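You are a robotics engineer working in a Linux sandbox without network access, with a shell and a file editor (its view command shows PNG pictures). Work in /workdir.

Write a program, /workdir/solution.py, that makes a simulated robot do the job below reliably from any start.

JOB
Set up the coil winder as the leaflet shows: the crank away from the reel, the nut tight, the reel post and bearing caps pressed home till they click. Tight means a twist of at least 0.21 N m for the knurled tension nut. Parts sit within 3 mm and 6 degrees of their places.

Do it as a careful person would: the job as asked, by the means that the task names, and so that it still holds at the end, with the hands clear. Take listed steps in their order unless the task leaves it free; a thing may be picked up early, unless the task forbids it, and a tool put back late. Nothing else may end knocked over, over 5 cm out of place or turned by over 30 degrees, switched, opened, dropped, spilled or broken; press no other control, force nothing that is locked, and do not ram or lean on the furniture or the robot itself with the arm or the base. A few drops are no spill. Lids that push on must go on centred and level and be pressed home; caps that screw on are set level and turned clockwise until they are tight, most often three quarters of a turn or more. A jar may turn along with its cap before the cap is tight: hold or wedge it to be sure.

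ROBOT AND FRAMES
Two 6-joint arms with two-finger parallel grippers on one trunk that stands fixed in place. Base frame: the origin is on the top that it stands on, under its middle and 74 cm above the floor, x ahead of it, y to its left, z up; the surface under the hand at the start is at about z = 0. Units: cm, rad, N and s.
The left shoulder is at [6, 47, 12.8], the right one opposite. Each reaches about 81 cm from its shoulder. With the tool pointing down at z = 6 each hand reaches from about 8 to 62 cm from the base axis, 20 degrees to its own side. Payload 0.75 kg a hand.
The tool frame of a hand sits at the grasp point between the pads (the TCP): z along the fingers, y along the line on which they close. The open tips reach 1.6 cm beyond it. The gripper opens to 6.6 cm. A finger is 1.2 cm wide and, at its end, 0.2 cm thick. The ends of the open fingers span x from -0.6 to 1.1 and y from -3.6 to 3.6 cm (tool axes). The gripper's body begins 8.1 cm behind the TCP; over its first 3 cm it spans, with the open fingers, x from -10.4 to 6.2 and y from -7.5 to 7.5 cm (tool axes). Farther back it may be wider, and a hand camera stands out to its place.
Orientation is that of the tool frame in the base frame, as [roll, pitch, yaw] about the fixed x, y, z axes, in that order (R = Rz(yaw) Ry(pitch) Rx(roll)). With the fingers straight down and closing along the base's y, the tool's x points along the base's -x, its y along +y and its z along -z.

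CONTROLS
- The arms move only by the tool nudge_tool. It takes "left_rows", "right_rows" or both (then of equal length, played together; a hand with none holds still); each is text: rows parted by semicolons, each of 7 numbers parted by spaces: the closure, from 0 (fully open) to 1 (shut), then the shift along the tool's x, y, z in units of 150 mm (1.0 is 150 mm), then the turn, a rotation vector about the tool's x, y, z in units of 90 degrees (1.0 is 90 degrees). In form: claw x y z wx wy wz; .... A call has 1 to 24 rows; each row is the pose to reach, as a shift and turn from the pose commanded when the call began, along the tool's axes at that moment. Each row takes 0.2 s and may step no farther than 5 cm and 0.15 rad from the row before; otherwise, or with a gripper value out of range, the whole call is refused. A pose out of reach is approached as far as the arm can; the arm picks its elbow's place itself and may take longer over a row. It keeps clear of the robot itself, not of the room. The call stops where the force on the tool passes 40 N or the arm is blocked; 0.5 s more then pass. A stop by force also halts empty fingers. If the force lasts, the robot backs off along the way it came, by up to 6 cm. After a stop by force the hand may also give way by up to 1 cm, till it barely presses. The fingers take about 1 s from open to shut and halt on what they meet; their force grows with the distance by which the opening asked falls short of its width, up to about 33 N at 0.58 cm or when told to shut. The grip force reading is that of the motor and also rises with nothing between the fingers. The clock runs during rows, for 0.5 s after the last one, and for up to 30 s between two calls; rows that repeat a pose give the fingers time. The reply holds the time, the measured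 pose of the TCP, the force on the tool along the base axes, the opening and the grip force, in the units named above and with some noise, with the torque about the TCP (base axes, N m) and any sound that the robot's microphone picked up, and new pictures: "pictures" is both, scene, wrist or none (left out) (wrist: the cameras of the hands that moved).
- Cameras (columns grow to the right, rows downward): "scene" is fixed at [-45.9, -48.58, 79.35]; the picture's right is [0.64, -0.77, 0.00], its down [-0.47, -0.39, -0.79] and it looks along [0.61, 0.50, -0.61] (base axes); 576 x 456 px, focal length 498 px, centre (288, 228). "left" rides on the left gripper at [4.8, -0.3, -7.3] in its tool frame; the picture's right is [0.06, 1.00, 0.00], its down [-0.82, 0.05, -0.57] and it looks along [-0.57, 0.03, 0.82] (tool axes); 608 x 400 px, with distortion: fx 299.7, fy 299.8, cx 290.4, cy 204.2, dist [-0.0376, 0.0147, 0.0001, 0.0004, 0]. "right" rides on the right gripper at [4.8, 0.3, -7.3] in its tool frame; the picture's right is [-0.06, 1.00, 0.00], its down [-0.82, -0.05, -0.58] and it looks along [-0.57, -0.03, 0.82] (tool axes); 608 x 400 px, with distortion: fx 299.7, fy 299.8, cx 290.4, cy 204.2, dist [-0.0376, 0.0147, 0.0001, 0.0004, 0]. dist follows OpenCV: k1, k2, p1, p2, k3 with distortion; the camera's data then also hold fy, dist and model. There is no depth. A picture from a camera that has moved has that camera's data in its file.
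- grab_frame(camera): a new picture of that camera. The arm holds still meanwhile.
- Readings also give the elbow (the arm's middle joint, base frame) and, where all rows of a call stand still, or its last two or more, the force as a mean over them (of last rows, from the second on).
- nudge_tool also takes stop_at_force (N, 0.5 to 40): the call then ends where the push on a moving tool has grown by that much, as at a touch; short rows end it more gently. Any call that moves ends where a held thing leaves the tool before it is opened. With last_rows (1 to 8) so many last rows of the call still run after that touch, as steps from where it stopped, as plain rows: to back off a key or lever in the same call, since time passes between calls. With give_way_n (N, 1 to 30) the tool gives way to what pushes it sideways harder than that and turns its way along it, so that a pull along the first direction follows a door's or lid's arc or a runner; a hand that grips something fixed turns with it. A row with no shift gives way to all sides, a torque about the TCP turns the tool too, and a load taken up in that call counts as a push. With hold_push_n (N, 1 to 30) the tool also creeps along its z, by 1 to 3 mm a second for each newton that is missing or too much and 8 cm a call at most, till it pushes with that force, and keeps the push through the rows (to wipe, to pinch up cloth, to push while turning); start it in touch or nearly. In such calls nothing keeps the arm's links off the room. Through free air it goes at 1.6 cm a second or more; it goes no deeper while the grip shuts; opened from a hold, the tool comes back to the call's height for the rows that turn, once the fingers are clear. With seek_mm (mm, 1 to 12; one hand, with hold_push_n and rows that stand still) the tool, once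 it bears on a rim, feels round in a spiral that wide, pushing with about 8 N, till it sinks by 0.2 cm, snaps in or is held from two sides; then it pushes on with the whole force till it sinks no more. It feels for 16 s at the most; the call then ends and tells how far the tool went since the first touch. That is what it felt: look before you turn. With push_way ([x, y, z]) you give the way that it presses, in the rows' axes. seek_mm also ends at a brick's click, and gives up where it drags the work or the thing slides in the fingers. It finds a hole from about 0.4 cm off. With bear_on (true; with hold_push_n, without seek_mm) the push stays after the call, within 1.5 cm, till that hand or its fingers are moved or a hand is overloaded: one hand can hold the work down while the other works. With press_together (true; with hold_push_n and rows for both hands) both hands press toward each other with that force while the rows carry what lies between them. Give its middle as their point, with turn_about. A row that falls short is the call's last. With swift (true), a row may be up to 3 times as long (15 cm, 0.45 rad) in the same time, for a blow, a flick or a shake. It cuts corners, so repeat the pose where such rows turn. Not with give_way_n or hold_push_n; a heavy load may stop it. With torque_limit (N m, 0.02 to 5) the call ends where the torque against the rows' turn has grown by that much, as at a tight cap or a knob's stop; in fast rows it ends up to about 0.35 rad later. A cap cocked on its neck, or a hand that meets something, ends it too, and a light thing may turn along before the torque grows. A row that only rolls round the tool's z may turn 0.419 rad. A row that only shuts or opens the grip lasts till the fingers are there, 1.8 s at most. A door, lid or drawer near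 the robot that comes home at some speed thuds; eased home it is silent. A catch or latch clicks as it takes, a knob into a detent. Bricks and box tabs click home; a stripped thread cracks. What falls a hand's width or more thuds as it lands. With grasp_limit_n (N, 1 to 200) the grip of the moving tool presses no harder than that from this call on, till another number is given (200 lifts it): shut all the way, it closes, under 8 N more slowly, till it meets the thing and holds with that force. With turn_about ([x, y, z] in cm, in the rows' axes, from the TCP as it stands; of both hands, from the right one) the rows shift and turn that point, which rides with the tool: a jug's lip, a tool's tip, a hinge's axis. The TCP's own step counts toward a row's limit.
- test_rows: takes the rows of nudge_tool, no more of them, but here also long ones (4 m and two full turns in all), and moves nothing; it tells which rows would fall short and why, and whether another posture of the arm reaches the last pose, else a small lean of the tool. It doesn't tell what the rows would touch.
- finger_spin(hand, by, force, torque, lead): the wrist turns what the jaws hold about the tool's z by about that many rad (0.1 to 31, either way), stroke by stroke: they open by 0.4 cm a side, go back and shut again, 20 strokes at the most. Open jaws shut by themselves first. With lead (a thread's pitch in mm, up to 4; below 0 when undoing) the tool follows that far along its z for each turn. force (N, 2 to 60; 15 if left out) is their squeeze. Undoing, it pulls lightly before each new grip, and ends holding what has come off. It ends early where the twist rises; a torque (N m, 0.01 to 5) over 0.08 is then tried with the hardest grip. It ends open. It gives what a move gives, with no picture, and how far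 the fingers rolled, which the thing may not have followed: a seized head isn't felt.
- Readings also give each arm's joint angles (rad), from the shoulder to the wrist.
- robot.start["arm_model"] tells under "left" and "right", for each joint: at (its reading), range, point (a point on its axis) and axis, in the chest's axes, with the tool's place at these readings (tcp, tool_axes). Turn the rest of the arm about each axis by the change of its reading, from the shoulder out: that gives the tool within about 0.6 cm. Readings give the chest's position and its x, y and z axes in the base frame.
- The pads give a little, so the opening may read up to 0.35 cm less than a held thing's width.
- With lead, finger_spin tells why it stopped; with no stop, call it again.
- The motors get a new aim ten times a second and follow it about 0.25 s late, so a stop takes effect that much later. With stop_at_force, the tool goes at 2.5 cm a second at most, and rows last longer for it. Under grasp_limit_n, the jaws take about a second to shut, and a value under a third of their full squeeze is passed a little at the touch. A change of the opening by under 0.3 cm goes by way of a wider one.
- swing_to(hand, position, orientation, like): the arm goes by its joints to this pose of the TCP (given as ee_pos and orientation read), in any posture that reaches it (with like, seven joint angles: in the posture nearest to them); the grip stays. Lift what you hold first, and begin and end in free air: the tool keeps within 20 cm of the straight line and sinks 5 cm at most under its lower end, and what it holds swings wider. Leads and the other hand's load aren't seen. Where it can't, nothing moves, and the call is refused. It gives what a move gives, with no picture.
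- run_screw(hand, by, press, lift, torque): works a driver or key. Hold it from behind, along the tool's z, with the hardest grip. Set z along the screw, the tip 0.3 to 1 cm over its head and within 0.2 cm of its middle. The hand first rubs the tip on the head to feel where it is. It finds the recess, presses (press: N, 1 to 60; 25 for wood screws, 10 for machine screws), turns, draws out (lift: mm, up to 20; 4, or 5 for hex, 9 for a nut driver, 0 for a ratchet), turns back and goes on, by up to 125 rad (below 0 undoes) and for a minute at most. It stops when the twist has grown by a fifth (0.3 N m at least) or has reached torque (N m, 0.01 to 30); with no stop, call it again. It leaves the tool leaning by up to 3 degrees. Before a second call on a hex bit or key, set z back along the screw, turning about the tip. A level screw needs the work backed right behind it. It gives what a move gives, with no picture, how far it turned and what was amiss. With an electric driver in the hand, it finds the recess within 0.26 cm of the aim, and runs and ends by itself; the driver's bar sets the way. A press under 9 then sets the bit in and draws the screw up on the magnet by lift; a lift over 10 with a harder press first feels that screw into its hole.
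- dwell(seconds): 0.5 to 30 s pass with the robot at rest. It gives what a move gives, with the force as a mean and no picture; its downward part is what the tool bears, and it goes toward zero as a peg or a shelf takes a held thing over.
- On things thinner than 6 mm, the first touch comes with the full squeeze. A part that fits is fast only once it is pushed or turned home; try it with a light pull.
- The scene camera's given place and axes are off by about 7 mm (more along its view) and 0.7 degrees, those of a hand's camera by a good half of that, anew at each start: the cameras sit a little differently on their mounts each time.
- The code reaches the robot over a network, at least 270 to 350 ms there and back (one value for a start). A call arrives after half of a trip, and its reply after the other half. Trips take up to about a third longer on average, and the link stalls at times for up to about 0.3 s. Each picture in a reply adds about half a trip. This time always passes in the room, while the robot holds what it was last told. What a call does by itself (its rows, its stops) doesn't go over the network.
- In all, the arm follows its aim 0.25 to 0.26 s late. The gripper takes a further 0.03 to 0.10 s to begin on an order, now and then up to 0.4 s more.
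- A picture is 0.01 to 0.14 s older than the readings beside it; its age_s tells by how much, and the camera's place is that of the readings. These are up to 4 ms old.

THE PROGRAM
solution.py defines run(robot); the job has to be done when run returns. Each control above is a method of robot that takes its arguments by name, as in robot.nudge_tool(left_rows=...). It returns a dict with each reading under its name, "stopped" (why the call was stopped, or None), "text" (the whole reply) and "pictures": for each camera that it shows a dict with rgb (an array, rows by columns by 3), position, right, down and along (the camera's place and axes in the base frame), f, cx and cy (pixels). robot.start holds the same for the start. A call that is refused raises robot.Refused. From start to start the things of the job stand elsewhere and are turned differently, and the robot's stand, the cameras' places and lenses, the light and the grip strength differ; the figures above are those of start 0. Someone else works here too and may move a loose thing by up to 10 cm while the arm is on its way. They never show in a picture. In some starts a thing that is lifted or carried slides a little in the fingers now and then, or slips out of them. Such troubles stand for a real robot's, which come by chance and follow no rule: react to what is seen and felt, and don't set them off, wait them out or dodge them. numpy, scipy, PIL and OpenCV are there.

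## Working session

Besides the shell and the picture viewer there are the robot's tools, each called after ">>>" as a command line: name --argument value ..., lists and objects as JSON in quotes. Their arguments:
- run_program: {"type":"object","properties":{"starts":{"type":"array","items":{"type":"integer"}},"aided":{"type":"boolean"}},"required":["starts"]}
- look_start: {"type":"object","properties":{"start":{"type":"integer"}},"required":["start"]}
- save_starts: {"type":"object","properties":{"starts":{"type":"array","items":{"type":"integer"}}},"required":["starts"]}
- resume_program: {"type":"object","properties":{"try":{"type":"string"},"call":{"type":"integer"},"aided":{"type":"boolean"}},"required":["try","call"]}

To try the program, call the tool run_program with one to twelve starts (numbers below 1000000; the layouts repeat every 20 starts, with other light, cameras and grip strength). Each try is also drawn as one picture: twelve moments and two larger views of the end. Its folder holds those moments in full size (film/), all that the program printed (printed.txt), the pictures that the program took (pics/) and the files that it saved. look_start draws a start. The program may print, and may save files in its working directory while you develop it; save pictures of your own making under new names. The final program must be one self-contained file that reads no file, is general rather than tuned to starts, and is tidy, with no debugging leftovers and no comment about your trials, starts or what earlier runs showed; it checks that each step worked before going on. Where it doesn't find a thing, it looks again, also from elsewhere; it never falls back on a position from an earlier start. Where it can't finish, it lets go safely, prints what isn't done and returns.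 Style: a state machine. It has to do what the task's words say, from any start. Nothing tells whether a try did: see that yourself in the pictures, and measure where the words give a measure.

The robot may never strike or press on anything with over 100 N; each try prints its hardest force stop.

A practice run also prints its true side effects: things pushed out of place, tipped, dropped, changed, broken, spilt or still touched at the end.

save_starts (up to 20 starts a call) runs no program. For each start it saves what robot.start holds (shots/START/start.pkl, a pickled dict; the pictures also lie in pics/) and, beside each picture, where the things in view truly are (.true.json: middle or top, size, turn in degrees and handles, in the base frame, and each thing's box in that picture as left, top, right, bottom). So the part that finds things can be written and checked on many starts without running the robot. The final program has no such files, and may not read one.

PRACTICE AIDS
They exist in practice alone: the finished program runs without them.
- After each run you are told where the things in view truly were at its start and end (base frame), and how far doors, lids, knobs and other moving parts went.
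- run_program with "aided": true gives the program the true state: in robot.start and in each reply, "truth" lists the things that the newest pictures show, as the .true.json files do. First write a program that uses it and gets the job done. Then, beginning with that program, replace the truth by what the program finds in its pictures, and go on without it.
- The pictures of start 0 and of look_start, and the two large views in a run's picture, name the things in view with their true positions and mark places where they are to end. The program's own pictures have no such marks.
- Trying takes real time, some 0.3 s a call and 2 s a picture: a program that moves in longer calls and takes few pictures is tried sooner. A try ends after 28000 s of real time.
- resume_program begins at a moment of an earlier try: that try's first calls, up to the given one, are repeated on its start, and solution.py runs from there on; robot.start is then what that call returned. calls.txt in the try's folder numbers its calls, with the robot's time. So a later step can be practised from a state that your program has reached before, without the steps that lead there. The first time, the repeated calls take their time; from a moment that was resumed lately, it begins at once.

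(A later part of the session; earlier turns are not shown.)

```bash
cd /workdir && cat src/d2_parts.py src/e_model.py
```

```text
# ------------------------------------------------------------------------------------ the parts

@dataclass(eq=False)
class Kind:
    """A sort of part. Its frame has z along its axis and, but for the mandrel, starts at its foot.

    pinches: where it may be gripped, as (height, direction of the squeeze, width).
    ups:     the directions that point up when it rests on a level floor, as it is fitted first.
    turns:   in how many ways round its axis it fits.
    """
    name: str
    count: int
    colour: str
    solid: Solid
    pinches: list
    ups: tuple = (Z, X)
    turns: int = 36

    @property
    def reversible(self):
        return self.solid.bore > 0 or len(self.solid.pieces) == 1

    @cached_property
    def turnings(self):
        """The turns about its axis that leave it as it was."""
        return Pose(np.zeros((self.turns, 3)), rot(np.arange(self.turns)[:, None] * 2 * math.pi / self.turns * Z))

    def resting(self, up, place, yaw=0.0):
        """Its pose on the floor point `place`."""
        turn = rot(yaw * Z) @ (rot(math.pi * X) if up[2] == -1 else turn_onto(up, Z))
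        middle = turn @ self.solid.middle
        return Pose(np.subtract(place, [middle[0], middle[1], (self.solid.corners @ up).min()]), turn)


PIN = Kind("guide pin", 2, "brass",
           Solid(turned((0.43, 0), (0.6, 0.17), (0.6, 4.43), (0.43, 4.6))), [(3.5, 0, 1.2)])
ROLLER = Kind("guide roller", 2, "white",
              Solid(turned((1.6, 0), (1.6, 0.6), (1.2, 1)), turned((1.2, 1), (1.6, 1.4), (1.6, 2)), bore=0.64),
              [(0.85, 0, 3.2)])
POST = Kind("reel post", 1, "metal",
            Solid(block((0.9, 0.9), 0, 1.5), turned((1.6, 1.5), (1.6, 1.9)),
                  turned((0.6, 1.9), (0.6, 7.55), (0.48, 7.67)), turned((0.39, 7.67), (0.39, 9.3), (0.3, 9.4))),
            [(height, angle * DEG, 1.2) for height in (6.3, 3.8) for angle in range(0, 90, 10)],
            (Z, unit(X - 0.161 * Z)), 4)
DISC = Kind("cork brake disc", 1, "cork", Solid(turned((2.2, 0), (2.2, 0.8)), bore=0.65), [(0.75, 0, 4.4)])
REEL = Kind("copper wire reel", 1, "orange",
            Solid(turned((2.8, 0), (2.8, 0.3)), turned((2.5, 0.3), (2.5, 3.7)), turned((2.8, 3.7), (2.8, 4)), bore=0.7),
            [(3.3, 0, 5.6)])
COLLAR = Kind("blue collar", 1, "blue", Solid(turned((1.6, 0), (1.6, 1.2)), bore=0.65), [(0.8, 0, 3.2)])
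NUT = Kind("knurled tension nut", 1, "brass",
           Solid(turned((1.37, 0), (1.49, 0.12), (1.49, 1.28), (1.37, 1.4)), bore=0.47), [(0.9, 0, 3.0)])
UPRIGHT = Kind("winder upright", 2, "metal",
               Solid(block((1.5, 0.8), 0, 1.6), block((2, 0.8), 1.6, 6.4),
                     *mirrored(0.8, (0.54, 6.4), (2, 6.4), (2, 7.7), (1.9, 7.8), (0.73, 7.8), (0.54, 7.61))),
               [(5.2, 90 * DEG, 1.6), (6.0, 0, 4.0)], (Z, Y, X, -Z), 2)
MANDREL = Kind("crank mandrel", 1, "metal",
               Solid(turned((0.5, -7.15), (0.5, -4.75)), turned((1, -4.75), (1, 4.75)),
                     turned((0.5, 4.75), (0.5, 7.45)), turned((2.3, 7.45), (2.3, 8.45)), spacing=0.35),
               [(1.0, 0, 2.0)], (unit(X + 0.107 * Z),))
CAP = Kind("bearing cap", 2, "black",
           Solid(Piece([*block((2.4, 0.9), 0.8, 1.7).corners, *rectangle((0, 0), (2.3, 0.8), 1.8)]),
                 *mirrored(0.9, (2.06, 0.8), (2.4, 0.8), (2.4, 0), (2.18, 0), (2.06, 0.12))),
           [(1.35, 90 * DEG, 1.8), (1.0, 0, 4.8)], (Z, Y, -Z, X), 2)
KINDS = (PIN, ROLLER, POST, DISC, REEL, COLLAR, NUT, UPRIGHT, MANDREL, CAP)


@dataclass(eq=False)
class Part:
    kind: Kind
    pose: Pose
    likeness: float = 0.0
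    examined: bool = False
    fitted: bool = False

    @property
    def middle(self):
        return self.pose(self.kind.solid.middle)

    @property
    def corners(self):
        return self.pose(self.kind.solid.corners)

    def hides(self, points, eye):
        inward = self.pose.inv()
        return self.kind.solid.hides(inward(points), inward(eye))


@dataclass(eq=False)
class Step:
    """A part's seat in the plate's frame, how far it slides to get there, and whether it clicks home."""
    kind: Kind
    seat: Pose
    depth: float
    clicks: bool = False


NUT_TRAVEL, NUT_PITCH = 0.75, 0.125
LEAFLET = [*(Step(PIN, Pose([*hole, -1.6]), 1.6) for hole in PIN_HOLES),
           *(Step(ROLLER, Pose([*hole, 0]), 3.0) for hole in PIN_HOLES),
           Step(POST, Pose([*POST_SOCKET, -1.5]), 1.5, True),
           Step(DISC, Pose([*POST_SOCKET, 0.4]), 7.5),
           Step(REEL, Pose([*POST_SOCKET, 1.2]), 6.7),
           Step(COLLAR, Pose([*POST_SOCKET, 5.2]), 2.7),
           Step(NUT, Pose([*POST_SOCKET, 6.4 + NUT_TRAVEL]), 0.8),
           *(Step(UPRIGHT, Pose([*socket, -1.6]), 1.6) for socket in UPRIGHT_SOCKETS),
           Step(MANDREL, Pose([*np.mean(UPRIGHT_SOCKETS, 0), 5.3], rot(90 * DEG * X)), 1.4),
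           *(Step(CAP, Pose([*socket, 5.4]), 0.8, True) for socket in UPRIGHT_SOCKETS)]


# ------------------------------------------------------------------- kinematics and calibration

HAND_LENGTH = 20.0
ARM_LENGTH = 60.6
WRIST_REACH = 59.6


def pose_of(reply, hand):
    return Pose(reply[hand + "_ee_pos"], Rotation.from_euler("xyz", reply[hand + "_orientation"]).as_matrix())


class ArmModel:
    """An arm's kinematics as its motors read them, and the errors that give the true pose.

    errors: joint offsets (6), then a shift and turn each of the arm's foot (6) and its tool (6).
    """
    ERROR_SIGMA = np.r_[np.array([1.0, 0.7, 0.7, 3, 2, 2]) * DEG, [0.1] * 3, [0.2 * DEG] * 3,
                        [0.1] * 3, [0.3 * DEG] * 3]

    def __init__(self, start, hand):
        given = start["arm_model"][hand]
        self.joints = [k for k, axis in enumerate(given["axis"]) if any(axis)]
        chest = Pose(start["chest position"], Rotation.from_matrix(np.transpose(start["chest axes"])).as_matrix())
        self.home = np.array(given["at"])[self.joints]
        self.limits = np.array(given["range"])[self.joints]
        self.points = chest(given["point"])[self.joints]
        self.axes = unit(np.array(given["axis"])[self.joints] @ chest.R.T)
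        self.tcp = chest @ Pose(given["tcp"], Rotation.from_matrix(np.transpose(given["tool_axes"])).as_matrix())
        self.shoulder = self.points[1]
        self.signs = np.array([1, 1, 1, 1, 1, 1] if hand == "left" else [-1, 1, 1, -1, 1, -1])
        self.errors = np.zeros(len(self.ERROR_SIGMA))
        picture = start["pictures"][hand]
        axes = Rotation.from_matrix(np.transpose([picture[k] for k in ("right", "down", "along")])).as_matrix()
        self.mount = pose_of(start, hand).inv() @ Pose(picture["position"], axes)

    def chain(self, q):
        """The tool's pose as read at joint angles q, and the joints' points and axes."""
        turns = rot(self.axes * (q - self.home)[..., None])
        link = Pose(np.zeros(q.shape[:-1] + (3,)), np.broadcast_to(np.eye(3), q.shape[:-1] + (3, 3)))
        points, axes = [], []
        for k in range(6):
            points.append(link.p + link.R @ self.points[k])
            axes.append(link.R @ self.axes[k])
            link = link @ Pose(self.points[k] - turns[..., k, :, :] @ self.points[k], turns[..., k, :, :])
        return link @ self.tcp, np.stack(points, -2), np.stack(axes, -2)

    def tool(self, q, errors=None):
        """The true pose of the fingers at joint angles q."""
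        errors = self.errors if errors is None else errors
        foot = Pose(self.shoulder).moved(errors[..., 6:12]) @ Pose(-self.shoulder)
        return foot @ self.chain(q + errors[..., :6])[0] @ Pose().moved(errors[..., 12:18])

    def solve(self, pose, q):
        """The joint angles near q at which the tool is read at `pose`."""
        q = np.broadcast_to(q, pose.p.shape[:-1] + (6,))
        for _ in range(25):
            now, points, axes = self.chain(q)
            miss = pose.minus(now)
            if abs(miss).max() < 1e-5:
                break
            slope = np.concatenate([np.cross(axes, now.p[..., None, :] - points), 20 * axes], -1)
            normal = slope @ np.swapaxes(slope, -1, -2) + 1e-3 * np.eye(6)
            step = np.linalg.solve(normal, slope @ (miss * [1, 1, 1, 20, 20, 20])[..., None])[..., 0]
            q = q + step / np.maximum(1, 2.5 * abs(step[..., :5]).max(-1, keepdims=True))
        return q

    def joints_for(self, pose):
        """Joint angles that truly bring the fingers to `pose`; NaN where there are none."""
        foot = Pose(self.shoulder).moved(self.errors[6:12]) @ Pose(-self.shoulder)
        pose = foot.inv() @ pose @ Pose().moved(self.errors[12:18]).inv()
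        wrist = pose.p - HAND_LENGTH * pose.R[..., 2] - self.shoulder
        near = (norm(wrist) < WRIST_REACH) & (norm(wrist[..., :2]) > 8)
        wrist, pose = wrist[near], pose[near]
        azimuth = np.arctan2(wrist[:, 1], wrist[:, 0])
        bend = np.arccos(norm(wrist) / ARM_LENGTH)
        shoulder, elbow = np.arccos(unit(wrist)[:, 2]) - bend - 0.2, 2 * bend + 0.2
        hand = rot(-(shoulder + elbow)[:, None] * Y) @ rot(-azimuth[:, None] * Z) @ pose.R
        seed = np.c_[-azimuth, shoulder, elbow, -np.arctan2(hand[:, 1, 2], hand[:, 0, 2]),
                     np.arccos(np.clip(hand[:, 2, 2], -1, 1)), -np.arctan2(hand[:, 2, 1], -hand[:, 2, 0])]
        q = np.full(near.shape + (6,), np.nan)
        if near.any():
            q[near] = wrap(self.solve(pose, seed * self.signs) - self.errors[:6])
        within = ((q > self.limits[:, 0] + 0.05) & (q < self.limits[:, 1] - 0.05)).all(-1)
        within &= (q[..., 4] > 0.12) & (abs(q[..., 3]) < 2)
        return np.where(within[..., None], q, np.nan)


def find_mount(arm, views):
    """Places a hand's camera relative to its fingers, which alone stay sharp in the mean picture."""
    mean = View(arm, np.mean([view.image for view in views], 0, np.float32).round(), views[0].q, FULL_OPENING)
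    mean.pose, mean.free = arm.model.mount, np.full(arm.lens.shape, 255, np.uint8)
    outlines = [finger_outline(side, np.mean([view.opening for view in views])) for side in (-1, 1)]
    fingers = Outline([line[k:k + 2] for line in outlines for k in (0, 2, 3)], 0.13)
    shifts = itertools.product((-0.4, 0, 0.4), (-0.3, 0, 0.3), (-1, 0, 1))
    fits = [fit_shape(fingers, Pose(), [mean], [0.8] * 3 + [0.3 * DEG] * 3, (12, 5, 2),
                      start=Pose(mean.pose.R @ shift)) for shift in shifts]
    best = max(fits, key=lambda fit: fit.support)
    arm.model.mount = best.pose.inv() @ arm.model.mount
    return best.support > 0.8


@dataclass
class Sighting:
    """A thing's pose in a camera's frame; `weight` whitens a miss given in that frame."""
    arm: object
    q: np.ndarray
    thing: object
    pose: Pose
    weight: np.ndarray


def sighting(view, thing, fit, floor=0.02):
    both = np.kron(np.eye(2), view.pose.R)
    spread = np.linalg.inv(both.T @ fit.information @ both + 1e-3 * np.eye(6))
    spread += np.diag([floor] * 3 + [floor / 20] * 3) ** 2
    return Sighting(view.arm, view.q, thing, view.pose.inv() @ fit.pose, np.linalg.cholesky(np.linalg.inv(spread)).T)


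def calibrate(arms, sightings):
    """Adjusts both arms' errors, and the level poses of the things sighted, to all sightings."""
    things = list({id(seen.thing): seen.thing for seen in sightings}.values())
    size, delta = len(ArmModel.ERROR_SIGMA), 1e-5
    column = {id(thing): len(arms) * size + 3 * k for k, thing in enumerate(things)}
    level = np.eye(6)[[0, 1, 5]]
    stiffness = np.r_[np.tile(ArmModel.ERROR_SIGMA, len(arms)), np.tile([5, 5, 0.3], len(things))] ** -2.0
    for scale in (300, 30, 10, 4, 4, 4):
        normal = np.diag(stiffness)
        pull = -stiffness * np.concatenate([arm.model.errors for arm in arms] + [np.zeros(3 * len(things))])
        for index, arm in enumerate(arms):
            own = [seen for seen in sightings if seen.arm is arm]
            if not own:
                continue
            q, measured = np.array([seen.q for seen in own]), Pose.stack([seen.pose for seen in own])
            places = Pose.stack([seen.thing.pose for seen in own])
            errors = arm.model.errors + np.vstack([np.zeros(size), delta * np.eye(size)])[:, None]
            cameras = (arm.model.tool(q, errors) @ arm.model.mount).inv()
            misses = np.concatenate([(cameras @ places).minus(measured),
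                                     (cameras[0] @ places.moved(delta * level[:, None])).minus(measured)])
            misses = apply(np.array([seen.weight for seen in own]), misses)
            for k, seen in enumerate(own):
                columns = np.r_[index * size + np.arange(size), column[id(seen.thing)] + np.arange(3)]
                slope = (misses[1:, k] - misses[0, k]) / delta
                trust = 1 / (1 + (norm(misses[0, k]) / scale) ** 2)
                normal[np.ix_(columns, columns)] += trust * slope @ slope.T
                pull[columns] -= trust * slope @ misses[0, k]
        step = np.linalg.solve(normal, pull)
        for index, arm in enumerate(arms):
            arm.model.errors = arm.model.errors + step[index * size:(index + 1) * size]
        for thing in things:
            thing.pose = thing.pose.moved(step[column[id(thing)]:][:3] @ level)
```

```bash
cd /workdir && cat src/a_geometry.py && cat dev/build.py dev/sub.py && ls dev && cat dev/harness.py 2>/dev/null | head -150
```

```text
"""Sets up the coil winder in the order of its leaflet.

Each hand first calibrates itself on the winder's base plate and surveys the bench with its
camera. Parts are found by colour and located by fitting the edges of solid models to the
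pictures. A state machine then takes every part through look, pick, fit and check; a part that
lies on its side, or that only the other hand can fit, is first stood on a free spot.

Lengths are in cm, angles in rad, forces in N.
"""
import copy
import itertools
import math
from dataclasses import dataclass, replace
from functools import cached_property

import cv2
import numpy as np
from scipy import ndimage
from scipy.spatial import ConvexHull
from scipy.spatial.transform import Rotation

DEG = math.pi / 180
X, Y, Z = np.eye(3)
TOOL_DOWN = np.diag([-1.0, 1.0, -1.0])


# ------------------------------------------------------------------------------------ geometry

def norm(v):
    return np.linalg.norm(v, axis=-1)


def unit(v):
    return v / (norm(v)[..., None] + 1e-12)


def wrap(angle, period=2 * math.pi):
    return (angle + period / 2) % period - period / 2


def rot(vector):
    """Rotation matrices of rotation vectors (any leading dimensions)."""
    vector = np.asarray(vector, float)
    return Rotation.from_rotvec(vector.reshape(-1, 3)).as_matrix().reshape(vector.shape + (3,))


def rotvec(matrix):
    return Rotation.from_matrix(matrix.reshape(-1, 3, 3)).as_rotvec().reshape(matrix.shape[:-1])


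def turn_onto(a, b):
    """The smallest rotation that takes direction a to direction b."""
    axis = np.cross(a, b)
    return rot(unit(axis) * math.atan2(norm(axis), a @ b))


def apply(matrix, vector):
    return (matrix @ vector[..., None])[..., 0]


class Pose:
    """A rigid transform; p and R may have leading batch dimensions."""

    def __init__(self, p=(0, 0, 0), R=np.eye(3)):
        self.p, self.R = np.array(p, float), np.array(R, float)

    def __matmul__(self, other):
        return Pose(self.p + apply(self.R, other.p), self.R @ other.R)

    def __call__(self, points):
        return np.asarray(points, float) @ self.R.T + self.p

    def __add__(self, shift):
        return Pose(self.p + shift, self.R)

    def __getitem__(self, index):
        return Pose(self.p[index], self.R[index])

    @staticmethod
    def stack(poses):
        return Pose([a.p for a in poses], [a.R for a in poses])

    def inv(self):
        back = np.swapaxes(self.R, -1, -2)
        return Pose(-apply(back, self.p), back)

    def moved(self, step):
        """Shifted and turned about its own origin by a 6-vector in the outer axes."""
        return Pose(self.p + step[..., :3], rot(step[..., 3:]) @ self.R)

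    def minus(self, other):
        """The 6-vector by which `other` has to be moved to become this pose."""
        return np.concatenate([self.p - other.p, rotvec(self.R @ np.swapaxes(other.R, -1, -2))], -1)

    @property
    def yaw(self):
        return math.atan2(self.R[1, 0], self.R[0, 0])

    @property
    def tilt(self):
        return math.acos(np.clip(self.R[2, 2], -1, 1))


def level_pose(x, y, z, yaw=0.0):
    return Pose([x, y, z], rot(yaw * Z))
import glob,sys,re
def core(): return ''.join(open(f).read() for f in sorted(glob.glob('/workdir/src/*.py')))
def dev(): return core()+''.join('\n\n'+open(f'/workdir/dev/{f}.py').read() for f in('logger','harness'))
if __name__=='__main__':
    s=core(); open('/workdir/dev/core.py','w').write(dev()+'\ndef note(*a,**k): pass\ndef show(*a,**k): pass\ndef truth(*a): return ""\nundump=_undump\n')
    if sys.argv[1:]==['final']:
        open('/workdir/solution.py','w').write(''.join(l for l in s.splitlines(True) if not l.rstrip().endswith('#dev')))
    elif sys.argv[1:2]==['dev']:
        open('/workdir/solution.py','w').write(dev()+'\n'+'\n'.join(sys.argv[2:])+'\n')
def sub(p,*pairs):
    s=open(p).read()
    for a,b in pairs:
        assert a in s,(p,a); s=s.replace(a,b)
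    open(p,'w').write(s)
def cut(p,a,b,new):
    s=open(p).read(); i=s.index(a); j=s.index(b,i+1) if b else len(s); open(p,'w').write(s[:i]+new+s[j:])
def S(f,a,b): sub(f'/workdir/src/{f}.py',(a,b))
def C(f,a,b,new): cut(f'/workdir/src/{f}.py',a,b,new)
build.py
calls.py
colstat.py
core.py
d20.pkl
d22.pkl
d25.pkl
d30.pkl
d33.pkl
d37.pkl
d39.pkl
d8.pkl
dims.py
errfit.py
exp1.py
exp2.py
exp3.py
exp4.py
exp5.py
fingerfit.py
fingerfit2.py
harness.py
ins.py
lg.py
lib0.py
load.py
logger.py
mk.py
mont.py
off.py
pl.py
platefit.py
replay.py
selffit.py
simctl.py
sinkstat.py
stiff.py
sub.py
sweep.npy
sweep2.npy
t.py
tfind.py
timing.py
tland.py
tplan.py
up.py
vfind.py
MM=np.array([10,10,10,57.3,57.3,57.3])
_T={}
def truth(part):
    r=_R[0]; c=[t for t in r.truth if t['name']==part.kind.name] or [t for t in r.alltruth if t['name']==part.kind.name]
    if not c: return ''
    t=min(c,key=lambda t:norm(part.middle-t['centre'])); return f"T{(np.array(t['centre'])-part.middle)*10} y{t['yaw']} t{t.get('tilt')}"
def _dump(obj,name,skip=None):
    class P(pickle.Pickler):
        def persistent_id(s,o):
            if isinstance(o,Logged): return 'robot'
            if skip is not None and o is skip: return 'clutter'
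            if isinstance(o,np.ndarray) and o.ndim==3 and o.dtype==np.uint8 and skip is not None: return 'pic'
            if isinstance(o,Kind): return 'kind '+o.name
            if isinstance(o,Step): return f'step {LEAFLET.index(o)}'
            if isinstance(o,type) and globals().get(o.__name__) is o and o.__module__==Pose.__module__: return 'class '+o.__name__
    with open(name,'wb') as f: P(f).dump(obj)
def _undump(path,robot):
    o=_undump0(path,robot)
    for a in getattr(o,"arms",[]):
        a.model.__dict__.setdefault("signs",np.array([a.side,1,1,a.side,1,a.side])); a.__dict__.setdefault("tried",[]); o.bench.__dict__.setdefault("phantoms",[])
    return o
def _undump0(path,robot):
    class U(pickle.Unpickler):
        def persistent_load(s,p):
            if p=='robot': return robot
            if p=='pic': return None
            if p=='clutter': return _undump(os.path.dirname(path)+'/clutter.pkl',robot)
            if p.startswith('kind '): return [k for k in KINDS if k.name==p[5:]][0]
            if p.startswith('step '): return LEAFLET[int(p[5:])]
            return globals()[p[6:]]
    return U(open(path,'rb')).load()
def checkpoint(job,state):
    os.makedirs('ck',exist_ok=True)
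    if job.bench.clutter:
        if not os.path.exists('ck/clutter.pkl'): _dump(job.bench.clutter,'ck/clutter.pkl')
        _dump(job,f'ck/{_R[0].n:04d}_{state.__name__}.pkl',job.bench.clutter)
    note('>',state.__name__,f'cpu {time.process_time():.0f}')
    if STOP and STOP(job,state): raise SystemExit
def resume(robot,job,state):
    if not RESUME: return job,state
    old=_undump(RESUME,robot); name=os.path.basename(RESUME)[:-4]; robot.n=int(name[:4])
    for k,v in job.__dict__.items(): old.__dict__.setdefault(k,v)
    for a in old.arms:
        for k,v in [b for b in job.arms if b.name==a.name][0].__dict__.items(): a.__dict__.setdefault(k,v)
    return old,getattr(old,name[5:])
RESUME=STOP=None
_run=run
def run(robot):
    r=Logged(robot)
    if RESUME:
        first=pickle.load(open(os.path.dirname(RESUME)+'/../start.pkl','rb')); r.start=first
    pickle.dump(dict(r.start),open('start.pkl','wb'))
    try: _run(r)
    except SystemExit: pass
```

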